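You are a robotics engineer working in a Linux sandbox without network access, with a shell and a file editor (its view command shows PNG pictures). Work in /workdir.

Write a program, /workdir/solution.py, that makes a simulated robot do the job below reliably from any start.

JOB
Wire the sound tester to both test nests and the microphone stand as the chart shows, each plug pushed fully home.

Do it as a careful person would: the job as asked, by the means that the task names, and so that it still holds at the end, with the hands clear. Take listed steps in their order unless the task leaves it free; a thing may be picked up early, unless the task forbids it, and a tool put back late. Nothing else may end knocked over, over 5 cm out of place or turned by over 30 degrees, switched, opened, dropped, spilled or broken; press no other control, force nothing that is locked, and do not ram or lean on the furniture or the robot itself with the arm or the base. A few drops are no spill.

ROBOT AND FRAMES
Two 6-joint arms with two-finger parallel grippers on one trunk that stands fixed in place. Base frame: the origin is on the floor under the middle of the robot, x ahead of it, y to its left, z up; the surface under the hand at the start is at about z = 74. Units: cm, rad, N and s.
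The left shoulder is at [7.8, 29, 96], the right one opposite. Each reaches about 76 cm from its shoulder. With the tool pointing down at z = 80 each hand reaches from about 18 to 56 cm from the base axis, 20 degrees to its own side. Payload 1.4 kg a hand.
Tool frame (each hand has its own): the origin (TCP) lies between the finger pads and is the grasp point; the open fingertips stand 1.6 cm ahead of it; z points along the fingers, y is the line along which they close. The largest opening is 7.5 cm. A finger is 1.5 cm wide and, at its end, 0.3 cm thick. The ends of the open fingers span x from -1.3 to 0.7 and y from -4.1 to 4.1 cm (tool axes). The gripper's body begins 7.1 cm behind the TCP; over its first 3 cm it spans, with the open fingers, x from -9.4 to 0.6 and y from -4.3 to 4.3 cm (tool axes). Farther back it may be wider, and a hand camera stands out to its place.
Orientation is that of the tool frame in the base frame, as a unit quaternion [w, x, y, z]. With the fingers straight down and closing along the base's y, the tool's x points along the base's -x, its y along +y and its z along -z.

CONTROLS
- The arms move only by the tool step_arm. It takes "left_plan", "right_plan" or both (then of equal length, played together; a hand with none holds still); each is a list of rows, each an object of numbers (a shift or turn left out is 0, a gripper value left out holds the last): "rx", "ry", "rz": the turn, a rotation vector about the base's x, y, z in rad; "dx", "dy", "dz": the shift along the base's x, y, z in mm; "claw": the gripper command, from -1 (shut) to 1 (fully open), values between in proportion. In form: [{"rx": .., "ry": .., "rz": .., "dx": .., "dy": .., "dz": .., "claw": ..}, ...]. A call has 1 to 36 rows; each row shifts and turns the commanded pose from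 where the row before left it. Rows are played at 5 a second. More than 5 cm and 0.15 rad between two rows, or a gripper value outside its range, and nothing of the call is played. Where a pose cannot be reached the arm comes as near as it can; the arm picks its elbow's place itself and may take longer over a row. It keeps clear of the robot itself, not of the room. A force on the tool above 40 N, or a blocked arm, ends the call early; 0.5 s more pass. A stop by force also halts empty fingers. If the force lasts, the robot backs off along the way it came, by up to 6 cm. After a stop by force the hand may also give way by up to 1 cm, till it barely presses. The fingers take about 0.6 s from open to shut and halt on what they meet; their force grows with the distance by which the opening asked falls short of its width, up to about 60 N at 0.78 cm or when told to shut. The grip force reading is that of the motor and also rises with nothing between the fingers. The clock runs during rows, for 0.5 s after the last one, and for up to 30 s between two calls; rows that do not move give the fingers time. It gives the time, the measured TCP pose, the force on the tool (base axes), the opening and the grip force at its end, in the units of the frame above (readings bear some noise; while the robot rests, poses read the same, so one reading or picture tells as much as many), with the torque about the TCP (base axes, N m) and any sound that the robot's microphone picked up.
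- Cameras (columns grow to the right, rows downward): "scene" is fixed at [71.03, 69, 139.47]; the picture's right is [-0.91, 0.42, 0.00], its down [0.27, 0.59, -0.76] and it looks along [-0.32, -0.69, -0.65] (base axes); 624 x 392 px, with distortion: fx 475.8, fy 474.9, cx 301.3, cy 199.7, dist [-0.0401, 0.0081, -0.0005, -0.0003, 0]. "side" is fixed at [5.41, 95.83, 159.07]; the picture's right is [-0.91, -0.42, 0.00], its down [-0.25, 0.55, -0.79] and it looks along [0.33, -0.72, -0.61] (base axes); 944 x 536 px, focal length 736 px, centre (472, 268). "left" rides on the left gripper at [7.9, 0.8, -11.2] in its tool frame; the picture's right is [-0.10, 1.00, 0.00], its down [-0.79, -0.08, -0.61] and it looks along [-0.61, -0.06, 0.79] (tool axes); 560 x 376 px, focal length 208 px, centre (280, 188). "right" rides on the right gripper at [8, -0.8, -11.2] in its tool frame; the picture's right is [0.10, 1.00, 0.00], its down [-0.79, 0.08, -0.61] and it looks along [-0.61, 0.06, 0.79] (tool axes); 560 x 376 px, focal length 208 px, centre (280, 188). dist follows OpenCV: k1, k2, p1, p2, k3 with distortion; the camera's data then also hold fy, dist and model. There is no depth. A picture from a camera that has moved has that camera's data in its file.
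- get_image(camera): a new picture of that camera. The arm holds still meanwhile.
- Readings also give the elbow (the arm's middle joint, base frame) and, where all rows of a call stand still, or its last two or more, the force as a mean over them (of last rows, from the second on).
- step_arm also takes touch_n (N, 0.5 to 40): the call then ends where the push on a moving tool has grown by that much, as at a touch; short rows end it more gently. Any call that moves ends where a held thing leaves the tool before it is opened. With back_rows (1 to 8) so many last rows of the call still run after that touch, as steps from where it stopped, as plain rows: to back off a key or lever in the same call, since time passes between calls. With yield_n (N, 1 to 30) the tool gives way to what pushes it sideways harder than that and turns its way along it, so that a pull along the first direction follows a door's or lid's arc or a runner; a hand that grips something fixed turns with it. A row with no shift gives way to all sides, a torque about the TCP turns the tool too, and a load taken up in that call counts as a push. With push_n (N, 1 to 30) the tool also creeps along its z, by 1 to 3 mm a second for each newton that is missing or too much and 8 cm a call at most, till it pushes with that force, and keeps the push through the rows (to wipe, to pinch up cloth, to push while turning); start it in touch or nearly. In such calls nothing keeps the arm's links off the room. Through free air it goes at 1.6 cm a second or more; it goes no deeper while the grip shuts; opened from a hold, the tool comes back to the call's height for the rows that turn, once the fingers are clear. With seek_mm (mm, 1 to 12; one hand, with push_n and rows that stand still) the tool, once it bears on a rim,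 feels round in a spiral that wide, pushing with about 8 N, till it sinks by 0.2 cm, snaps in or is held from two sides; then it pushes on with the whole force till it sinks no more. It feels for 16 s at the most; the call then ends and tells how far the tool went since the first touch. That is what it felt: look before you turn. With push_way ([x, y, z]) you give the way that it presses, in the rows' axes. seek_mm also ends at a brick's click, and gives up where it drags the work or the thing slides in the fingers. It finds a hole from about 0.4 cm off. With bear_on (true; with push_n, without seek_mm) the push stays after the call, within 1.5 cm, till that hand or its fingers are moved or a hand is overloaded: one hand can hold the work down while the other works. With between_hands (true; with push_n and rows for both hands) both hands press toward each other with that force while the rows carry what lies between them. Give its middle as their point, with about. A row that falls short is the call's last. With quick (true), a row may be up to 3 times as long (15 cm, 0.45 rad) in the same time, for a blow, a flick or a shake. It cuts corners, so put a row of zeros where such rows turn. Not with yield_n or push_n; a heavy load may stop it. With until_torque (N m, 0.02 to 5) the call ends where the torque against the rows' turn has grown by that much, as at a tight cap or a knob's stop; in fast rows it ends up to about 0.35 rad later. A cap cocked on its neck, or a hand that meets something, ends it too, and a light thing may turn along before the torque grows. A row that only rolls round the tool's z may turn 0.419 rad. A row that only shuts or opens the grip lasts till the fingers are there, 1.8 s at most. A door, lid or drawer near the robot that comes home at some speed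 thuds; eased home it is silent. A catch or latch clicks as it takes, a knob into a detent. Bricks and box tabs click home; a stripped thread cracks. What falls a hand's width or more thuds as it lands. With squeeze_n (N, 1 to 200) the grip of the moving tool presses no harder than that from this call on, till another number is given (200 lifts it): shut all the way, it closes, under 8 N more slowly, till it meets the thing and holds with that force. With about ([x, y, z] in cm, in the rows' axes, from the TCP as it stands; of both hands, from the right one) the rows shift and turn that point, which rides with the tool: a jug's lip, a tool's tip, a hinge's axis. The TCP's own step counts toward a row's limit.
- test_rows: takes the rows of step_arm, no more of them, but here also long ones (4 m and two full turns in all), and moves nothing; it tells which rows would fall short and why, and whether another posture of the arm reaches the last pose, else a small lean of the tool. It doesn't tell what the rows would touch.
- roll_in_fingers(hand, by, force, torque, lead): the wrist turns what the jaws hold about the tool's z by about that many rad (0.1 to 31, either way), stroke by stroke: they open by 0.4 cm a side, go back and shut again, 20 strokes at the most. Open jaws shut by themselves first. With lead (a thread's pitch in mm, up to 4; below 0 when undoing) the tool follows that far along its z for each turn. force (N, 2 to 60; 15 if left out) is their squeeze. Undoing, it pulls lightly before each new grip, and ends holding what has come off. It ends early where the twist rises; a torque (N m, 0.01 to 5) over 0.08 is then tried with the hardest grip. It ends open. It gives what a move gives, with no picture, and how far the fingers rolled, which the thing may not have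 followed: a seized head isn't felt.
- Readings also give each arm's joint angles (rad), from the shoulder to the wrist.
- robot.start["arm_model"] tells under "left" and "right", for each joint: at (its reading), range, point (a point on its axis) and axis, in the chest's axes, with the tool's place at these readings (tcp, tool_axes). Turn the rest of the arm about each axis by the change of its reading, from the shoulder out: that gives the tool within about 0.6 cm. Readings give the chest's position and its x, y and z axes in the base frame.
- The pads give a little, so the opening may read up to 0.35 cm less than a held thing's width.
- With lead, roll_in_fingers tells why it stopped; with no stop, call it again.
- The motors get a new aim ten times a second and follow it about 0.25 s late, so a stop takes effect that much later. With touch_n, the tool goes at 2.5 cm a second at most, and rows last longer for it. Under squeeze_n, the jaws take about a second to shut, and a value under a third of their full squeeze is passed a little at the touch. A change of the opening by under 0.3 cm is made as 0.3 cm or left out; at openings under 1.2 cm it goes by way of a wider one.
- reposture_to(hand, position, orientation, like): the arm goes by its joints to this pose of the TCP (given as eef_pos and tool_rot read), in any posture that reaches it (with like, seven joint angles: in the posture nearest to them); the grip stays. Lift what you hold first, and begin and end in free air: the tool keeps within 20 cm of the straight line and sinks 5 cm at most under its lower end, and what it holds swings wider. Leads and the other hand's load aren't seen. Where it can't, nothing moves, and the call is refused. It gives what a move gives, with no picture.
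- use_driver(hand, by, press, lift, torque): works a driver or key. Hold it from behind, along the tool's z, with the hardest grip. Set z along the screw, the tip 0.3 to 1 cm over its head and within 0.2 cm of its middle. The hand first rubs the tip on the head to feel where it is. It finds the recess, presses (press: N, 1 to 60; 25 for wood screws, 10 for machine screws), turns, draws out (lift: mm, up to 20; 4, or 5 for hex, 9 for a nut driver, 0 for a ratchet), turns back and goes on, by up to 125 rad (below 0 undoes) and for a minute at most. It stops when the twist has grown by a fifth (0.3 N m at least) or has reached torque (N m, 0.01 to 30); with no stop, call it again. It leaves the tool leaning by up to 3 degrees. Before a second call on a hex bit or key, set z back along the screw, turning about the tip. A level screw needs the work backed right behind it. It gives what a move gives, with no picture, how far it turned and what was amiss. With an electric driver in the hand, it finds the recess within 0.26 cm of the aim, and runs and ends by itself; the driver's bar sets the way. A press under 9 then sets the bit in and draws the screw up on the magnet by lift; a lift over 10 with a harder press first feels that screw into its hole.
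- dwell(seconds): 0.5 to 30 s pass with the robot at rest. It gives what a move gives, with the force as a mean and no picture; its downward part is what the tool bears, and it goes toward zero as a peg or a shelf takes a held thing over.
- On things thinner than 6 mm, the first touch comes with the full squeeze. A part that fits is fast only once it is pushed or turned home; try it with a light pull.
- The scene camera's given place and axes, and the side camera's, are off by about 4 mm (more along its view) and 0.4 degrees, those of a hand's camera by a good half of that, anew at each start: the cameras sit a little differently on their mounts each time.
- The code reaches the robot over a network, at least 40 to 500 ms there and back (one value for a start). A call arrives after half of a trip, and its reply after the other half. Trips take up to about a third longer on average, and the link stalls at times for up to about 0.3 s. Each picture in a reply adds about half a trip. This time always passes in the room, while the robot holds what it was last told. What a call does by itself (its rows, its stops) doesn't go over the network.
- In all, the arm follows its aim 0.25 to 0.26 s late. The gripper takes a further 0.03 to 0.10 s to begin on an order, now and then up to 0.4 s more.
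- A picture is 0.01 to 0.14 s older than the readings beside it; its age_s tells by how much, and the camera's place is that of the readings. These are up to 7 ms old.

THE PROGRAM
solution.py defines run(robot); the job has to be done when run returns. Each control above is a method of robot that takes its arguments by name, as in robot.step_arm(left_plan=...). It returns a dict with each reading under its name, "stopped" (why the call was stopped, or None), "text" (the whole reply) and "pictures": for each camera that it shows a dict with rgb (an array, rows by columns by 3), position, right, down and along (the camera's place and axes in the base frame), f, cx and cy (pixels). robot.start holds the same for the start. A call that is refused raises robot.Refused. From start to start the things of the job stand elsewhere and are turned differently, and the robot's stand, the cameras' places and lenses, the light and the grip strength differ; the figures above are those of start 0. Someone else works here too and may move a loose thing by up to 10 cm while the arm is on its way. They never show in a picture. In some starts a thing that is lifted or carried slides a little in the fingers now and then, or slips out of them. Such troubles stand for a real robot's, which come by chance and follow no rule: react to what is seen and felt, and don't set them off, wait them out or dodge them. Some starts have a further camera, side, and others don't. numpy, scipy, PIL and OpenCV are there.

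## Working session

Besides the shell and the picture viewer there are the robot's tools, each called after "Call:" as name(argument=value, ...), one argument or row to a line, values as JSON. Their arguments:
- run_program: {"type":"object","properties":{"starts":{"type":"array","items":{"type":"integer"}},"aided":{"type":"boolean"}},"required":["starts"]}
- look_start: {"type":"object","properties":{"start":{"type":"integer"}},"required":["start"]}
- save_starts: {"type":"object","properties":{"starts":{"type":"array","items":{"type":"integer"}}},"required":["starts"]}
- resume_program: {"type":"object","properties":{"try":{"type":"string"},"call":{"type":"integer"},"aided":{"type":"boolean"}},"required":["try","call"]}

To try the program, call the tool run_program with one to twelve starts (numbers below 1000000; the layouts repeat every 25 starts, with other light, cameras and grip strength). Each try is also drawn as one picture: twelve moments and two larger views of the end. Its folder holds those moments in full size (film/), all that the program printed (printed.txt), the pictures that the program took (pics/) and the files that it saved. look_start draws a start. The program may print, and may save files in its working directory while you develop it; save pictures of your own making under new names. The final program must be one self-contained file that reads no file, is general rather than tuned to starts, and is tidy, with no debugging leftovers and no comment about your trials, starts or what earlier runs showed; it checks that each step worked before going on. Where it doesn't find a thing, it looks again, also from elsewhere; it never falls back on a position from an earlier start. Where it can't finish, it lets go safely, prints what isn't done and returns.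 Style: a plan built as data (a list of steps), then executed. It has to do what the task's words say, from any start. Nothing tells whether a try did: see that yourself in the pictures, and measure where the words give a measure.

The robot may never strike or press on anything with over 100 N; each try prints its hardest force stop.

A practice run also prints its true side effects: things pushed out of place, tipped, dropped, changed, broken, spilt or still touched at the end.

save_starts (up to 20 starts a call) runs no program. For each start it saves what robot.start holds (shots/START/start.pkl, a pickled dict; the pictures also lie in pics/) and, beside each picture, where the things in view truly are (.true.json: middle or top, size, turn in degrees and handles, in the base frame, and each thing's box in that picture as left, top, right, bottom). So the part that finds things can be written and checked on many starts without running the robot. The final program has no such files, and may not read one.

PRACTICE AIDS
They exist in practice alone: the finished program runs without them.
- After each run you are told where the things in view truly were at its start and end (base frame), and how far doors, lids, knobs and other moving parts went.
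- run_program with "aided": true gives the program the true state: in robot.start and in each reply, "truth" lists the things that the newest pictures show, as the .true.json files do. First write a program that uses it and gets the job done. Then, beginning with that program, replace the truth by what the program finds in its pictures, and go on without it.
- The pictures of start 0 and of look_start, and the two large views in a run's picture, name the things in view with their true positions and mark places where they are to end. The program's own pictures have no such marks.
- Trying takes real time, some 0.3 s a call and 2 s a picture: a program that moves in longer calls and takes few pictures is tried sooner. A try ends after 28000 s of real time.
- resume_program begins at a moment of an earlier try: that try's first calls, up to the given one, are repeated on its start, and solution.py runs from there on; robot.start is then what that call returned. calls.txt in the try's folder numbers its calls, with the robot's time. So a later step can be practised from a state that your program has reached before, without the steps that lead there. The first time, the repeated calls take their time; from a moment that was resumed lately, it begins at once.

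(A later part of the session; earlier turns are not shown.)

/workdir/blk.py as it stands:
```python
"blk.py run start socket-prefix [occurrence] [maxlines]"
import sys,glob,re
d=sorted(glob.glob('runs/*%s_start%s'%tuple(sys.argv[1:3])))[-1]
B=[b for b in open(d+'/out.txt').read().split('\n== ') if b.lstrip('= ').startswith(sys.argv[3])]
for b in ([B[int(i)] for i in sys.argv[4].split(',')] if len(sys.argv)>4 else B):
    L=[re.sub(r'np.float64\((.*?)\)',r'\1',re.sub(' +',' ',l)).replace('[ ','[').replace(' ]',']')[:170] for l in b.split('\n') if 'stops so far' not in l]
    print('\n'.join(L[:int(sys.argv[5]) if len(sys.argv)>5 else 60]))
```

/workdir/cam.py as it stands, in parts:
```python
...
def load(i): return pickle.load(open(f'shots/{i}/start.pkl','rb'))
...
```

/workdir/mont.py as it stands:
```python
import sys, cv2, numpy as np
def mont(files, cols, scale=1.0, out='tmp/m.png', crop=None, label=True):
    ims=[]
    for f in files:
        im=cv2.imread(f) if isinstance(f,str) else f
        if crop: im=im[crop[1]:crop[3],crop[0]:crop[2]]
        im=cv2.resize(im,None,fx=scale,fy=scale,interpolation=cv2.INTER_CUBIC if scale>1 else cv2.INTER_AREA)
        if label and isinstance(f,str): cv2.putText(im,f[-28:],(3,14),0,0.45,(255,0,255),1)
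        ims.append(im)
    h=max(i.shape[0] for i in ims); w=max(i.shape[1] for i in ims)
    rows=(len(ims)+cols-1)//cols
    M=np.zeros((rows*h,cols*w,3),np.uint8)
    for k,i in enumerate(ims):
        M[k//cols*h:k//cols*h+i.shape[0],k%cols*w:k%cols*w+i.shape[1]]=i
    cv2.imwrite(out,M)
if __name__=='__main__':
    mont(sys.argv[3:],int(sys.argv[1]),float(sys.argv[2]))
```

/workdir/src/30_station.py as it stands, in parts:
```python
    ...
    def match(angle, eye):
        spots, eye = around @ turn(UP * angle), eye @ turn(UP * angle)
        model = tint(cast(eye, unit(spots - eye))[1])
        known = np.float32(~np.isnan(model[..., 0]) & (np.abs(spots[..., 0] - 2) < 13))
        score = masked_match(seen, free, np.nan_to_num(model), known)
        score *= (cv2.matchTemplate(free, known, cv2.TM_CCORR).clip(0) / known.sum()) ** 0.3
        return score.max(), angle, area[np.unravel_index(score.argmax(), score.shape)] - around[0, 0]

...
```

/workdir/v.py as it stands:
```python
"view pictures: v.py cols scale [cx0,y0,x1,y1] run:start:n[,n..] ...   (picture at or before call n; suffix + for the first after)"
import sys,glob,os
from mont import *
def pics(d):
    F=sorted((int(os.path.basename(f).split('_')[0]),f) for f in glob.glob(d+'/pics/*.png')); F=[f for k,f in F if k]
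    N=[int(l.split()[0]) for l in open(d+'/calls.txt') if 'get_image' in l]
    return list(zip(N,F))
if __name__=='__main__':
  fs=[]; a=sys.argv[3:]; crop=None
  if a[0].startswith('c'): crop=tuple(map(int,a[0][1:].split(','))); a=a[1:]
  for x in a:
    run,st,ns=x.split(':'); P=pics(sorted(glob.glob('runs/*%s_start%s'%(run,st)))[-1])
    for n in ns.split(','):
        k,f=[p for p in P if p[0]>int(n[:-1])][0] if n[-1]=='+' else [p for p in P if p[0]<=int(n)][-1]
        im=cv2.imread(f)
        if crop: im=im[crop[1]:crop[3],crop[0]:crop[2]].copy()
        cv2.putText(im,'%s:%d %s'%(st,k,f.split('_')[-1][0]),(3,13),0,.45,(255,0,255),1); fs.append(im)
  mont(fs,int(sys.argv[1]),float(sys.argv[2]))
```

```bash
cd /workdir && cat > rolls.py <<'E'
import glob,re,sys
for d in sorted(glob.glob('runs/*%s_start*'%sys.argv[1])):
    L=open(d+'/out.txt').read().split('\n')
    for i,l in enumerate(L):
        if l.startswith('   roll '):
            blk=[]
            for x in L[i+1:]:
                if x.startswith('=='): break
                blk.append(x)
            sq=re.search(r"'squeeze': (\d+)",l); col=re.search(r'#\d+ (\w)',l).group(1); t0=re.search(r'tilt (\d+)',l)
            way=[float(v) for v in re.findall(r'[-\d.]+',l.split('[')[-1])]
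            import math
            s='%s %s sq%s yaw%4d t%s'%(d.split('start')[1],col,sq and sq.group(1),math.degrees(math.atan2(-way[1],-way[0])),t0 and t0.group(1))
            for x in blk:
                m=re.match(r' +(carried|down|rolled|regrip) #\d+ along (\S+) aside (\S+) up (\S+) yaw (\S+) tilt (\d+) op (\S+) f (\S+)',x)
                if m: s+=' |%s a%5.2f u%5.2f t%s'%(m.group(1)[:3],float(m.group(2)),float(m.group(4)),m.group(6))+(' f%s'%m.group(8) if m.group(1)=='rolled' else '')
            s+=' pecks %d %s'%(sum('peck' in x for x in blk),'OK' if any('snapped True' in x for x in blk) else [x.strip()[:30] for x in blk if 'SETB' in x or 'STOP' in x][:1])
            print(s)
E
python3 rolls.py 012
```

```text
2 r sq4 yaw  14 t90 |car a 0.21 u 1.10 t90 |dow a 0.12 u-0.00 t90 |rol a-0.08 u 0.40 t106 f6.2 |reg a 0.02 u-0.00 t90 pecks 1 OK
2 r sq8 yaw  63 t90 |car a 0.47 u 1.40 t91 |dow a 0.16 u-0.00 t90 |rol a-0.07 u 0.40 t106 f10.2 |reg a 0.03 u-0.00 t92 pecks 1 OK
2 y sq2 yaw -14 t90 |car a 0.18 u 0.90 t90 |dow a 0.26 u 0.00 t90 |rol a-0.03 u 0.70 t106 f4.9 |reg a 0.16 u 0.00 t90 pecks 1 OK
2 y sq4 yaw  63 t90 |car a 0.50 u 1.20 t91 |dow a 0.14 u 0.00 t90 |rol a-0.13 u 0.50 t103 f4.8 |reg a-0.13 u 0.30 t97 pecks 8 OK
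3 r sq8 yaw  63 t90 |car a-0.02 u 1.10 t90 |dow a-0.16 u-0.00 t90 |rol a-0.42 u 0.40 t106 f9.4 |reg a-0.20 u-0.00 t92 pecks 1 OK
3 r sq2 yaw  28 t74 |car a-0.19 u 1.40 t87 |dow a 0.02 u 0.10 t87 |rol a-0.20 u 0.40 t107 f4.5 |reg a-0.06 u-0.00 t91 pecks 1 OK
3 r sq4 yaw -63 t90 |car a 0.07 u 0.80 t91 |dow a 0.21 u-0.00 t90 |rol a 0.07 u 0.30 t105 f6.7 |reg a 0.43 u-0.00 t90 pecks 1 OK
3 r sq8 yaw   0 t75 |car a 0.20 u 0.90 t76 |dow a 0.10 u 0.10 t85 |rol a-0.30 u 0.60 t113 f9.6 |reg a-0.50 u-0.00 t90 pecks 1 OK
3 y sq2 yaw  63 t90 |car a 0.18 u 1.20 t90 |dow a 0.32 u 0.00 t90 |rol a-0.04 u 0.80 t107 f5.6 |reg a 0.72 u 0.00 t90 pecks 1 OK
3 y sq4 yaw  14 t90 |car a-0.03 u 1.10 t90 |dow a-0.03 u 0.00 t90 |rol a-0.32 u 0.70 t109 f6.7 |reg a-0.23 u 0.00 t91 pecks 1 OK
4 r sq4 yaw   0 t90 |car a 0.10 u 1.10 t89 |dow a 0.20 u 0.10 t90 |rol a-0.70 u 0.40 t107 f6.7 |reg a-0.70 u 0.10 t87 pecks 1 OK
4 r sq8 yaw  63 t90 |car a 0.11 u 1.20 t90 |dow a 0.25 u-0.00 t90 |rol a-0.07 u 0.40 t108 f9.0 |reg a 0.16 u-0.00 t90 pecks 1 OK
4 y sq2 yaw  14 t90 |car a-0.11 u 1.10 t90 |dow a 0.04 u 0.00 t90 |rol a-0.20 u 0.60 t105 f4.9 |reg a 0.02 u 0.10 t91 pecks 1 OK
4 y sq4 yaw -63 t90 |car a-0.04 u 1.20 t90 |dow a 0.01 u 0.00 t90 |rol a-0.35 u 0.80 t110 f6.7 |reg a-0.13 u 0.10 t91 pecks 1 OK
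7 r sq4 yaw   0 t90 |car a 0.10 u 1.00 t90 |dow a 0.20 u-0.00 t90 |rol a 0.00 u 0.40 t105 f5.8 |reg a 0.10 u-0.00 t90 pecks 1 OK
7 r sq8 yaw  63 t90 |car a 0.02 u 1.10 t91 |dow a 0.02 u-0.00 t91 |rol a-0.11 u 0.40 t106 f8.1 |reg a 0.02 u 0.10 t92 pecks 1 OK
7 r sq2 yaw -14 t90 |car a-0.15 u 1.20 t90 |dow a-0.03 u-0.00 t90 |rol a-0.32 u 0.40 t105 f5.5 |reg a-0.22 u-0.00 t90 pecks 1 OK
7 r sq4 yaw -63 t73 |car a-0.47 u 1.50 t81 |dow a-0.29 u 0.20 t81 |rol a-0.87 u 0.80 t106 f5.9 |reg a-1.41 u-0.00 t89 pecks 1 OK
7 y sq8 yaw  14 t90 |car a-0.23 u 1.10 t90 |dow a-0.13 u 0.00 t90 |rol a-0.83 u 0.80 t109 f8.0 |reg a-0.64 u 0.00 t90 pecks 1 OK
7 y sq2 yaw  63 t90 |car a-0.26 u 1.20 t89 |dow a-0.13 u 0.00 t90 |rol a-0.35 u 0.80 t109 f4.4 |reg a-0.62 u 0.40 t100 pecks 10 []
7 y sq4 yaw -14 t101 |car a-0.20 u 2.20 t110 |dow a-0.16 u 0.80 t111 |rol a-0.54 u 1.50 t124 f6.1 |reg a-0.13 u 0.90 t112 pecks 1 []
7 y sq8 yaw  63 t90 |car a-0.17 u 1.60 t90 |dow a 0.01 u 0.00 t90 |rol a-0.30 u 0.70 t107 f8.3 |reg a-0.26 u 1.00 t111 pecks 1 ['STOP 500 stopped in row 11 (ri']
7 y sq2 yaw -14 t90 |car a 0.31 u 1.50 t91 |dow a-0.13 u 0.10 t91 |rol a-0.64 u 0.90 t112 f4.3 |reg a-1.34 u 1.00 t115 pecks 1 ['STOP 553 stopped in row 7 (rig']
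7 y sq4 yaw  63 t90 |car a-0.31 u 2.40 t112 |dow a-0.31 u 0.90 t112 |rol a-0.98 u 1.80 t130 f5.6 |reg a-1.78 u 2.80 t152 pecks 1 ['STOP 604 stopped in row 4 (rig']
7 y sq8 yaw  14 t90 |car a-0.66 u 2.70 t125 |dow a-0.54 u 1.50 t124 |rol a-2.10 u 2.40 t146 f9.3 |reg a-1.88 u 2.40 t142 pecks 1 ['STOP 651 stopped in row 5 (rig']
8 r sq2 yaw   0 t90 |car a-0.10 u 1.20 t90 |dow a-0.10 u-0.00 t90 |rol a-0.50 u 0.30 t104 f5.1 |reg a-0.30 u-0.00 t90 pecks 1 OK
8 r sq4 yaw -63 t89 |car a-0.16 u 1.40 t89 |dow a-0.02 u-0.00 t89 |rol a-0.29 u 0.40 t107 f6.3 |reg a-0.16 u-0.00 t90 pecks 1 OK
8 r sq8 yaw   0 t90 |car a 0.10 u 1.30 t90 |dow a-0.10 u-0.00 t90 |rol a-0.30 u 0.40 t107 f9.5 |reg a-0.20 u-0.00 t91 pecks 1 OK
8 y sq2 yaw  63 t90 |car a 0.37 u 1.20 t90 |dow a 0.50 u 0.00 t90 |rol a 0.19 u 0.60 t106 f5.2 |reg a 0.41 u 0.00 t90 pecks 1 OK
8 y sq4 yaw   0 t82 |car a-0.20 u 1.50 t81 |dow a 0.00 u 0.10 t81 |rol a-0.60 u 0.90 t112 f7.9 |reg a-0.60 u 0.10 t82 pecks 1 OK
9 r sq2 yaw   0 t90 |car a 0.10 u 0.70 t90 |dow a 0.40 u 0.40 t90 |rol a-0.70 u 0.30 t104 f5.1 |reg a-0.60 u-0.00 t90 pecks 1 OK
9 r sq4 yaw  63 t81 |car a 0.20 u 1.20 t81 |dow a 0.20 u 0.20 t82 |rol a-0.24 u 0.60 t110 f7.6 |reg a-0.02 u 0.20 t97 pecks 1 OK
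9 r sq8 yaw   0 t90 |car a 0.00 u 1.30 t90 |dow a 0.10 u-0.00 t90 |rol a-0.20 u 0.40 t106 f9.6 |reg a 0.00 u-0.00 t90 pecks 1 OK
9 y sq2 yaw -63 t82 |car a 0.01 u 1.50 t82 |dow a 0.19 u 0.10 t82 |rol a-0.39 u 1.00 t113 f7.0 |reg a-0.17 u 0.00 t90 pecks 1 OK
```

```bash
cd /workdir && python3 blk.py 012 7 'tester MIC' 0,1,2 16 | cut -c1-190 | grep -vE "peck|F 6|F 0"; python3 - <<'E'
import pickle,glob,numpy as np
np.set_printoptions(precision=2,suppress=True,linewidth=200)
C=pickle.load(open(glob.glob('/workdir/runs/*012_start7/calls.pkl')[0],'rb'))
for i,(n,k,kw,r) in enumerate(C):
    if k=='step_arm':
        rows=kw.get('left_plan') or kw.get('right_plan')
        if sum('claw' in x for x in rows)==2:
            t0=[c[3]['time'] for c in C[:i] if 'time' in c[3]][-1]; print(n,'%.2f'%(r['time']-t0),end='; ')
E
```

```text
tester MIC t=441
 survey 1 [0.89] #241 y (-11,-29,-5)0.9 | w (-27,7,-7)1.0 (-26,12,-8)0.9 | w (-26,-4,10)1.0 (-25,-9,11)0.9
 ends [0] ready [] crowd [0.02]
 roll {'squeeze': 2, 'yaws': (-1.5, -1.1, 1.1, 1.5)} right 0.3 False #241 y(-10.8,-29.0,-5)0.86 err [0.15 -0.08 0.] 0 tilt 90 -> [-17. -26. 0.7] [-0.45 -0.89 -0.]
 above q0.73 #243 y(-11.0,-28.9,-6)0.99 err [0.02 -0. -0.] -1 tilt 90 crowd 0.08
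 contact [-0.29 -0.11 -0.08] [0.0, 0.5, 11.6]
 shut 1.33
 carried #249 along -0.26 aside 0.17 up 1.20 yaw 0 tilt 89 op 1.33 f 53.7 hand 
 contact [-0.42 0.05 -0.11] [-0.9, -2.1, 7.5]
 down #254 along -0.13 aside -0.09 up 0.00 yaw 0 tilt 90 op 1.39 f 6.0 hand 
 rolled #256 along -0.35 aside -0.10 up 0.80 yaw -8 tilt 109 op 1.39 f 4.4 hand [-0.29 0.11 0.39]
 regrip #259 along -0.62 aside -0.01 up 0.40 yaw 1 tilt 100 op 1.33 f 53.4 hand [-0.22 0.17 0.4]
tester MIC t=681
 survey 1 [0.87] #399 y (-17,-30,10)0.9 | w (-27,7,-7)1.0 (-26,12,-8)0.9 | w (-26,-4,10)1.0 (-25,-9,10)0.9
 ends [0] ready [] crowd [0.]
 roll {'squeeze': 4, 'yaws': (-0.5, -0.25, 0, 0.25, 0.5)} right 0.0 False #399 y(-16.8,-30.3,10)0.90 err [0.15 -0.19 -0.5] -39 tilt 101 -> [-20. -24. 0.7] [-0.97 0.25 -0.
 above q0.73 #401 y(-16.8,-29.9,3)0.94 err [0.2 0.17 -0.5] -46 tilt 101 crowd 0.00
 contact [-0.09 0.1 -0.1] [-2.0, -1.6, 8.1]
 shut 1.33
 carried #407 along -0.20 aside -0.08 up 2.20 yaw -63 tilt 110 op 1.33 f 54.0 hand 
 contact [-0.1 -0.18 -0.08] [1.2, -0.1, 9.0]
 down #413 along -0.16 aside 0.14 up 0.80 yaw -64 tilt 111 op 1.39 f 5.9 hand 
 rolled #415 along -0.54 aside 0.04 up 1.50 yaw -73 tilt 124 op 1.39 f 6.1 hand [-0.24 -0.02 0.42]
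 regrip #418 along -0.13 aside 0.05 up 0.90 yaw 78 tilt 112 op 1.33 f 53.6 hand [-0.27 0.06 0.42]
tester MIC t=791
 survey 1 [0.87] #452 y (-20,-28,69)0.9 | w (-27,7,-8)1.0 (-27,12,-8)0.9 | w (-26,-4,11)0.9 (-25,-9,11)1.0
 ends [0] ready [0] crowd [0.08]
 roll {'squeeze': 8, 'yaws': (-1.5, -1.1, 1.1, 1.5)} right 0.0 False #452 y(-20.2,-27.7,69)0.95 err [0.05 -0.02 0.] 0 tilt 90 -> [-20. -34. 0.7] [-0.45 -0.89 -0.]
 above q0.84 #454 y(-20.3,-27.7,69)0.97 err [-0.02 0. -0.] 0 tilt 90 crowd 0.12
 contact [-0.14 -0.07 -0.14] [-0.2, -0.1, 5.3]
 shut 1.33
 carried #460 along -0.17 aside -0.00 up 1.60 yaw 0 tilt 90 op 1.33 f 53.5 hand 
 contact [-0.29 0.04 -0.15] [0.0, -0.6, 8.3]
 down #465 along 0.01 aside -0.14 up 0.00 yaw 0 tilt 90 op 1.39 f 7.9 hand 
 rolled #467 along -0.30 aside -0.18 up 0.70 yaw -7 tilt 107 op 1.39 f 8.3 hand [-0.27 0.04 0.17]
 regrip #470 along -0.26 aside -0.27 up 1.00 yaw -5 tilt 111 op 1.33 f 54.4 hand [-0.32 0. 0.25]
29 2.00; 73 1.80; 117 2.20; 165 2.20; 209 1.80; 258 2.10; 417 2.50; 469 2.00; 528 2.20; 580 2.10; 631 2.30; 
```

```bash
cd /workdir && python3 v.py 4 0.75 c100,40,460,340 012:7:241,254,256,259,399,413,452,470,580+,631+ && python3 - <<'E'
import cv2,glob,numpy as np
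a=cv2.imread('/workdir/tmp/m.png'); f=sorted(glob.glob('/workdir/runs/*012_start7/film/*')); print([x.split('/')[-1] for x in f])
E
```

```text
['00_0s.png', '01_43s.png', '02_92s.png', '03_134s.png', '04_214s.png', '05_303s.png', '06_465s.png', '07_639s.png', '08_791s.png', '09_928s.png', '10_1143s.png', '11_1206s.png']
```

View /workdir/tmp/m.png

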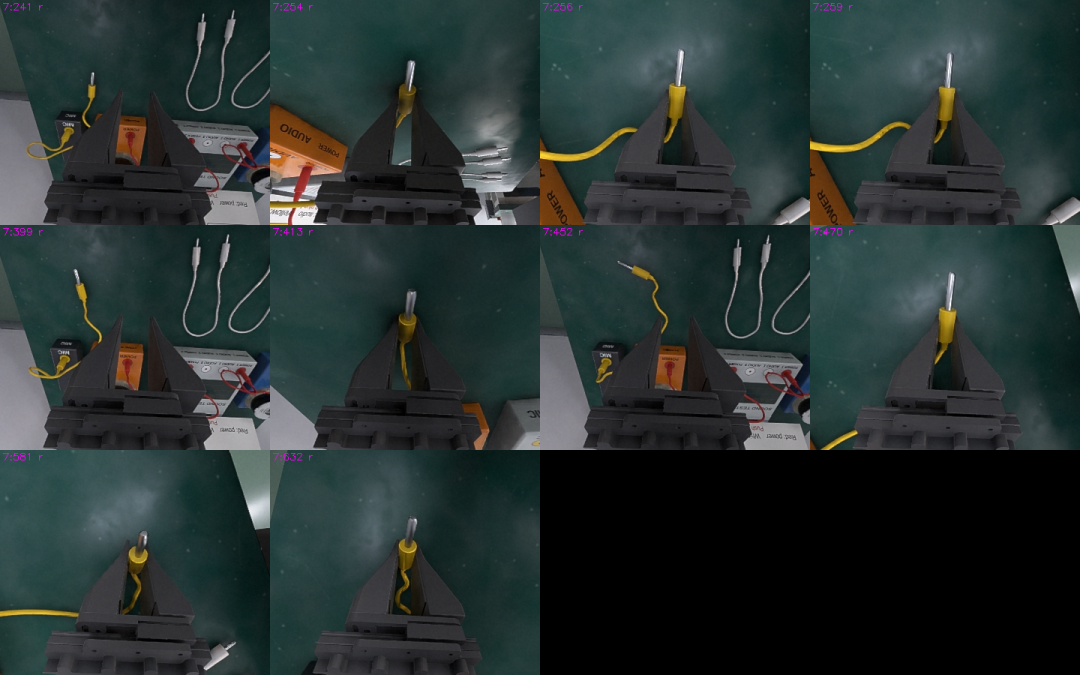

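```bash
cd /workdir && grep -h -B3 "get down" runs/*012_start[49]/out.txt | cut -c1-170; grep -h -B4 -A2 "^STOP" runs/*012_start2/out.txt | cut -c1-170; grep -h TEXT runs/*012_start*/out.txt | grep -v snap | cut -c1-120 | sed -E 's/TEXT [0-9]+//' | sort | uniq -c | sort -rn | head; python3 blk.py 012 3 'tester MIC' 0 40 | tail -28
```

```text
   ends [0, 1] ready [0, 1] crowd [0.02 0.01]
    above q1.00 #92 r(-27.3,-8.2,11)0.90 err [-0.49  0.16  0.  ] 0 tilt 90 crowd 0.21
    contact [ 0.08 -0.02  0.57] [-1.7, -2.5, 7.9]
   SETBACK the fingers can't get down to the plug
--
   ends [0, 1] ready [0, 1] crowd [0.02 0.01]
    above q0.91 #105 r(-27.1,-8.1,9)0.92 err [-0.31  0.17  0.  ] -1 tilt 90 crowd 0.22
    contact [0.28 0.14 0.51] [-1.8, -1.4, 8.0]
   SETBACK the fingers can't get down to the plug
--
   ends [1, 0] ready [1, 0] crowd [0.03 0.05]
    above q0.00 #109 r(-25.6,-15.1,-4)0.94 err [-0.01  0.3   0.  ] 0 tilt 90 crowd 0.21
    contact [-0.3  -0.21  0.38] [-1.2, -2.4, 7.4]
   SETBACK the fingers can't get down to the plug
     peck 0.00 from [0.04 0.05 0.35]
      F 6 q0.72 seen [-0.13 -0.03 -0.35] #29 sh -0.07 e38 op 1.08 rd [-0.27  0.08 -0.52] F [-2.  0.  9.] rot [-0.1  0.1  0.1] | true-est [0.12 0.03 0.05] tilt 0
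      push 9 [-0.29  0.07 -0.84] [-5. -0. 14.]
      push 9 [-0.29  0.09 -0.91] [-8.  0. 16.]
STOP 32 stopped in row 4 (left hand): the force on the tool passed its limit at 40 N (the readings are from after the 
     TEXT 32 heard: snap
     TEXT 32 stopped in row 4 (left hand): the force on the tool passed its limit at 40 N (the readings are from after the stop); the commanded pose is now the measured o
      1       stopped in row 7 (right hand): the force on the tool passed its limit at 42 N (the readings are from after
      1       stopped in row 5 (right hand): the force on the tool passed its limit at 42 N (the readings are from after
      1       stopped in row 4 (right hand): the force on the tool passed its limit at 43 N (the readings are from after
      1       stopped in row 4 (left hand): the force on the tool passed its limit at 40 N (the readings are from after t
      1       stopped in row 11 (right hand): the arm was blocked; the commanded pose is now the measured one
 ends [0] ready [] crowd [0.07]
 roll {'squeeze': 4, 'yaws': (-0.5, -0.25, 0, 0.25, 0.5)} right 0.0 False #235 y(-18.0,-40.2,12)0.86 err [0.07 -0.03 0.] 0 tilt 90 -> [-20. -32. 0.7] [-0.97 -0.25 -0.]
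 above q0.76 #237 y(-18.1,-40.2,10)0.95 err [-0. -0.01 -0.] -2 tilt 90 crowd 0.03
 contact [0.18 0.09 0.05] [-0.7, 0.3, 7.2]
 shut 1.31
 carried #243 along -0.03 aside -0.07 up 1.10 yaw 0 tilt 90 op 1.31 f 54.4 hand 
 contact [0.09 0.03 0.04] [0.3, -0.2, 7.9]
 down #250 along -0.03 aside -0.07 up 0.00 yaw 0 tilt 90 op 1.38 f 6.8 hand 
 rolled #252 along -0.32 aside 0.00 up 0.70 yaw 10 tilt 109 op 1.38 f 6.7 hand [0.1 0.19 0.18]
 regrip #255 along -0.23 aside -0.02 up 0.00 yaw 0 tilt 91 op 1.33 f 53.7 hand [0.11 0.12 0.2]
 F 0 q0.00 seen [-30.81 -11.75 2.59] #257 sh 0.33 e58 op 1.33 rd [-30.81 -11.75 2.59] F [0. 1. -2.] rot [9.1 89.6 -8.6] | true-est [0.26 -0.1 -0.19] tilt 91
 F 0 q0.80 seen [-6.23 -0.43 3.74] #259 sh 0.30 e38 op 1.33 rd [-6.24 -0.43 3.74] F [-1. 1. 2.] rot [-0.4 0.8 -1.] | true-est [0.02 -0.04 -0.04] tilt 3
 F 0 q0.78 seen [0.01 -0.16 1.79] #261 sh 0.30 e39 op 1.33 rd [0.01 -0.16 1.79] F [-3. -1. 1.] rot [-0.2 -0.1 -0.] | true-est [0.04 0.01 0.01] tilt 2
 F 0 q0.78 seen [0.04 -0.11 0.98] #263 sh 0.35 e34 op 1.33 rd [0.04 -0.11 0.98] F [1. 1. 1.] rot [-0. -0.4 -0.1] | true-est [0.04 -0.02 0.02] tilt 1
 F 0 q0.78 seen [-0.02 0.03 0.95] #265 sh 0.30 e35 op 1.33 rd [-0.02 0.03 0.95] F [-5. -1. 2.] rot [-0. -0.1 0.1] | true-est [0.02 -0.03 -0.05] tilt 2
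 peck 0.00 from [-0.06 0.09 0.15]
 F 6 q0.74 seen [0.1 0.02 -0.95] #268 sh 0.30 e35 op 1.33 rd [-0.12 -0.04 -1.08] F [3. 0. 3.] rot [-0. 0.3 0.] | true-est [0.02 0.03 -0.05] tilt 2
 push 9 [-0.18 -0.06 -1.75] [-4. 0. 11.]
 push 9 [-0.17 -0.05 -1.83] [-7. 0. 16.]
 push 12 [-0.4 -0.04 -2.24] [-7. -1. 17.]
 push 12 [-0.28 -0.06 -2.21] [-13. -0. 21.]
 TEXT 273 heard: snap
 push 15 [-0.6 0.1 -3.44] [1. -0. 14.]
 push 15 [-0.52 -0.12 -3.54] [-15. -1. 24.]
 snapped True 15
END t=445 [(('nest 1 AUDIO', 'tester AUDIO 1'), 0), (('tester AUDIO 2', 'nest 2 AUDIO'), 0)]
r[0. 19.4 5.7] t1 r[0. 9. 6.3] t1 w[-26.9 10. 0.6] t90 w[-25.8 5. 0.6] t90 w[-18.9 0.2 0.6] t90 w[-21. -4.7 0.6] t90 r[0. -4.5 6.3] t1 r[0. -19.4 5.7] t0 y[0. -34.2 4.7] 
```

```bash
cd /workdir && python3 v.py 3 0.7 012:4:92,105 012:9:109 && grep -h "above\|contact" runs/*012_start*/out.txt | grep -A1 above | grep -v '^--' | paste - - | sed -E 's/ +/ /g; s/above //; s/crowd [0-9.]+//' | awk '{print}' | cut -c1-125 | awk 'NR%2==0' | head -32
```

```text
 q0.86 #39 r(-20.7,18.8,-13)1.04 err [0.21 0.05 0. ] 0 tilt 90 	 contact [-0.09 0.07 -0.1 ] [1.5, -0.1, 9.0]
 q0.77 #116 r(-24.0,-14.0,3)0.94 err [-0.01 0.05 0. ] -1 tilt 90 	 contact [ 0.18 0.06 -0.14] [-0.5, -1.5, 5.1]
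 q0.69 #213 y(-12.9,-26.7,-43)0.83 err [-0.02 -0.04 -0. ] 0 tilt 90 	 contact [-0.13 0.12 -0.09] [1.4, -1.2, 10.0]
 q0.83 #55 r(-14.2,16.9,1)0.88 err [ 0.16 -0.03 -0.4 ] -9 tilt 74 	 contact [-0.12 -0.17 -0.11] [-0.4, 0.7, 6.7]
 q0.75 #143 r(-15.4,-11.1,-7)0.82 err [ 0.16 0.14 -0.4 ] 8 tilt 75 	 contact [0.28 0.11 0.19] [-1.1, -1.0, 6.8]
 q0.76 #237 y(-18.1,-40.2,10)0.95 err [-0. -0.01 -0. ] -2 tilt 90 	 contact [0.18 0.09 0.05] [-0.7, 0.3, 7.2]
 q0.85 #45 r(-24.0,20.8,-18)1.04 err [-0. 0.08 0. ] 0 tilt 90 	 contact [-0.09 0.07 -0.04] [0.1, 0.3, 9.1]
 q0.91 #105 r(-27.1,-8.1,9)0.92 err [-0.31 0.17 0. ] -1 tilt 90 	 contact [0.28 0.14 0.51] [-1.8, -1.4, 8.0]
 q0.76 #146 r(-18.8,-12.8,8)1.03 err [0.14 0.01 0. ] 0 tilt 90 	 contact [ 0.02 -0.03 -0.03] [-0.6, 0.5, 8.3]
 q0.75 #229 y(-22.9,-25.4,-2)1.03 err [ 0.02 0.03 -0. ] 1 tilt 90 	 contact [-0.15 0.15 -0.09] [-0.5, -2.7, 8.7]
 q0.74 #57 r(-13.9,25.1,-13)1.04 err [0.03 0.03 0. ] 0 tilt 90 	 contact [ 0.12 0.01 -0.04] [-1.7, 0.1, 6.4]
 q0.79 #143 r(-14.8,-10.4,-31)1.02 err [ 0.1 -0.13 -0.4 ] -12 tilt 73 	 contact [ 0.12 -0.19 -0.19] [-2.8, 3.2, 7.6]
 q0.73 #243 y(-11.0,-28.9,-6)0.99 err [ 0.02 -0. -0. ] -1 tilt 90 	 contact [-0.29 -0.11 -0.08] [0.0, 0.5, 11.6]
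 q0.84 #454 y(-20.3,-27.7,69)0.97 err [-0.02 0. -0. ] 0 tilt 90 	 contact [-0.14 -0.07 -0.14] [-0.2, -0.1, 5.3]
 q0.74 #563 y(-17.0,-25.2,83)1.04 err [ 0.01 -0. -0. ] -1 tilt 90 	 contact [-0.15 0.11 -0.18] [-0.2, 0.0, 5.9]
 q0.75 #15 r(-13.1,26.3,-38)1.04 err [0.04 0.01 0. ] 0 tilt 90 	 contact [-0.14 -0.01 -0.3 ] [1.4, -0.2, 7.0]
 q0.76 #110 r(-23.0,-18.1,-8)0.94 err [-0.13 0.05 0. ] 0 tilt 90 	 contact [0.01 0.03 0.28] [-3.7, -1.3, 7.1]
 q0.73 #181 y(-17.5,-39.4,20)1.04 err [ 0.03 0.02 -0. ] 0 tilt 90 	 contact [ 0.06 0.08 -0.15] [0.6, 0.4, 5.8]
 q0.76 #14 r(-19.1,22.9,4)1.04 err [-0.15 0.08 0. ] 0 tilt 90 	 contact [-0.09 0.03 0.23] [0.0, 0.2, 10.2]
 q0.00 #109 r(-25.6,-15.1,-4)0.94 err [-0.01 0.3 0. ] 0 tilt 90 	 contact [-0.3 -0.21 0.38] [-1.2, -2.4, 7.4]
 q0.78 #155 r(-21.3,-10.7,-1)1.05 err [ 0.07 -0.01 0. ] 0 tilt 90 	 contact [-0.16 -0.03 -0.11] [0.5, -1.1, 7.1]
 q0.73 #244 y(-19.7,-29.5,-22)1.05 err [ 0.04 0.09 -0.1 ] 6 tilt 82 	 contact [ 0.05 -0.05 -0.1 ] [0.9, 0.0, 8.3]
```

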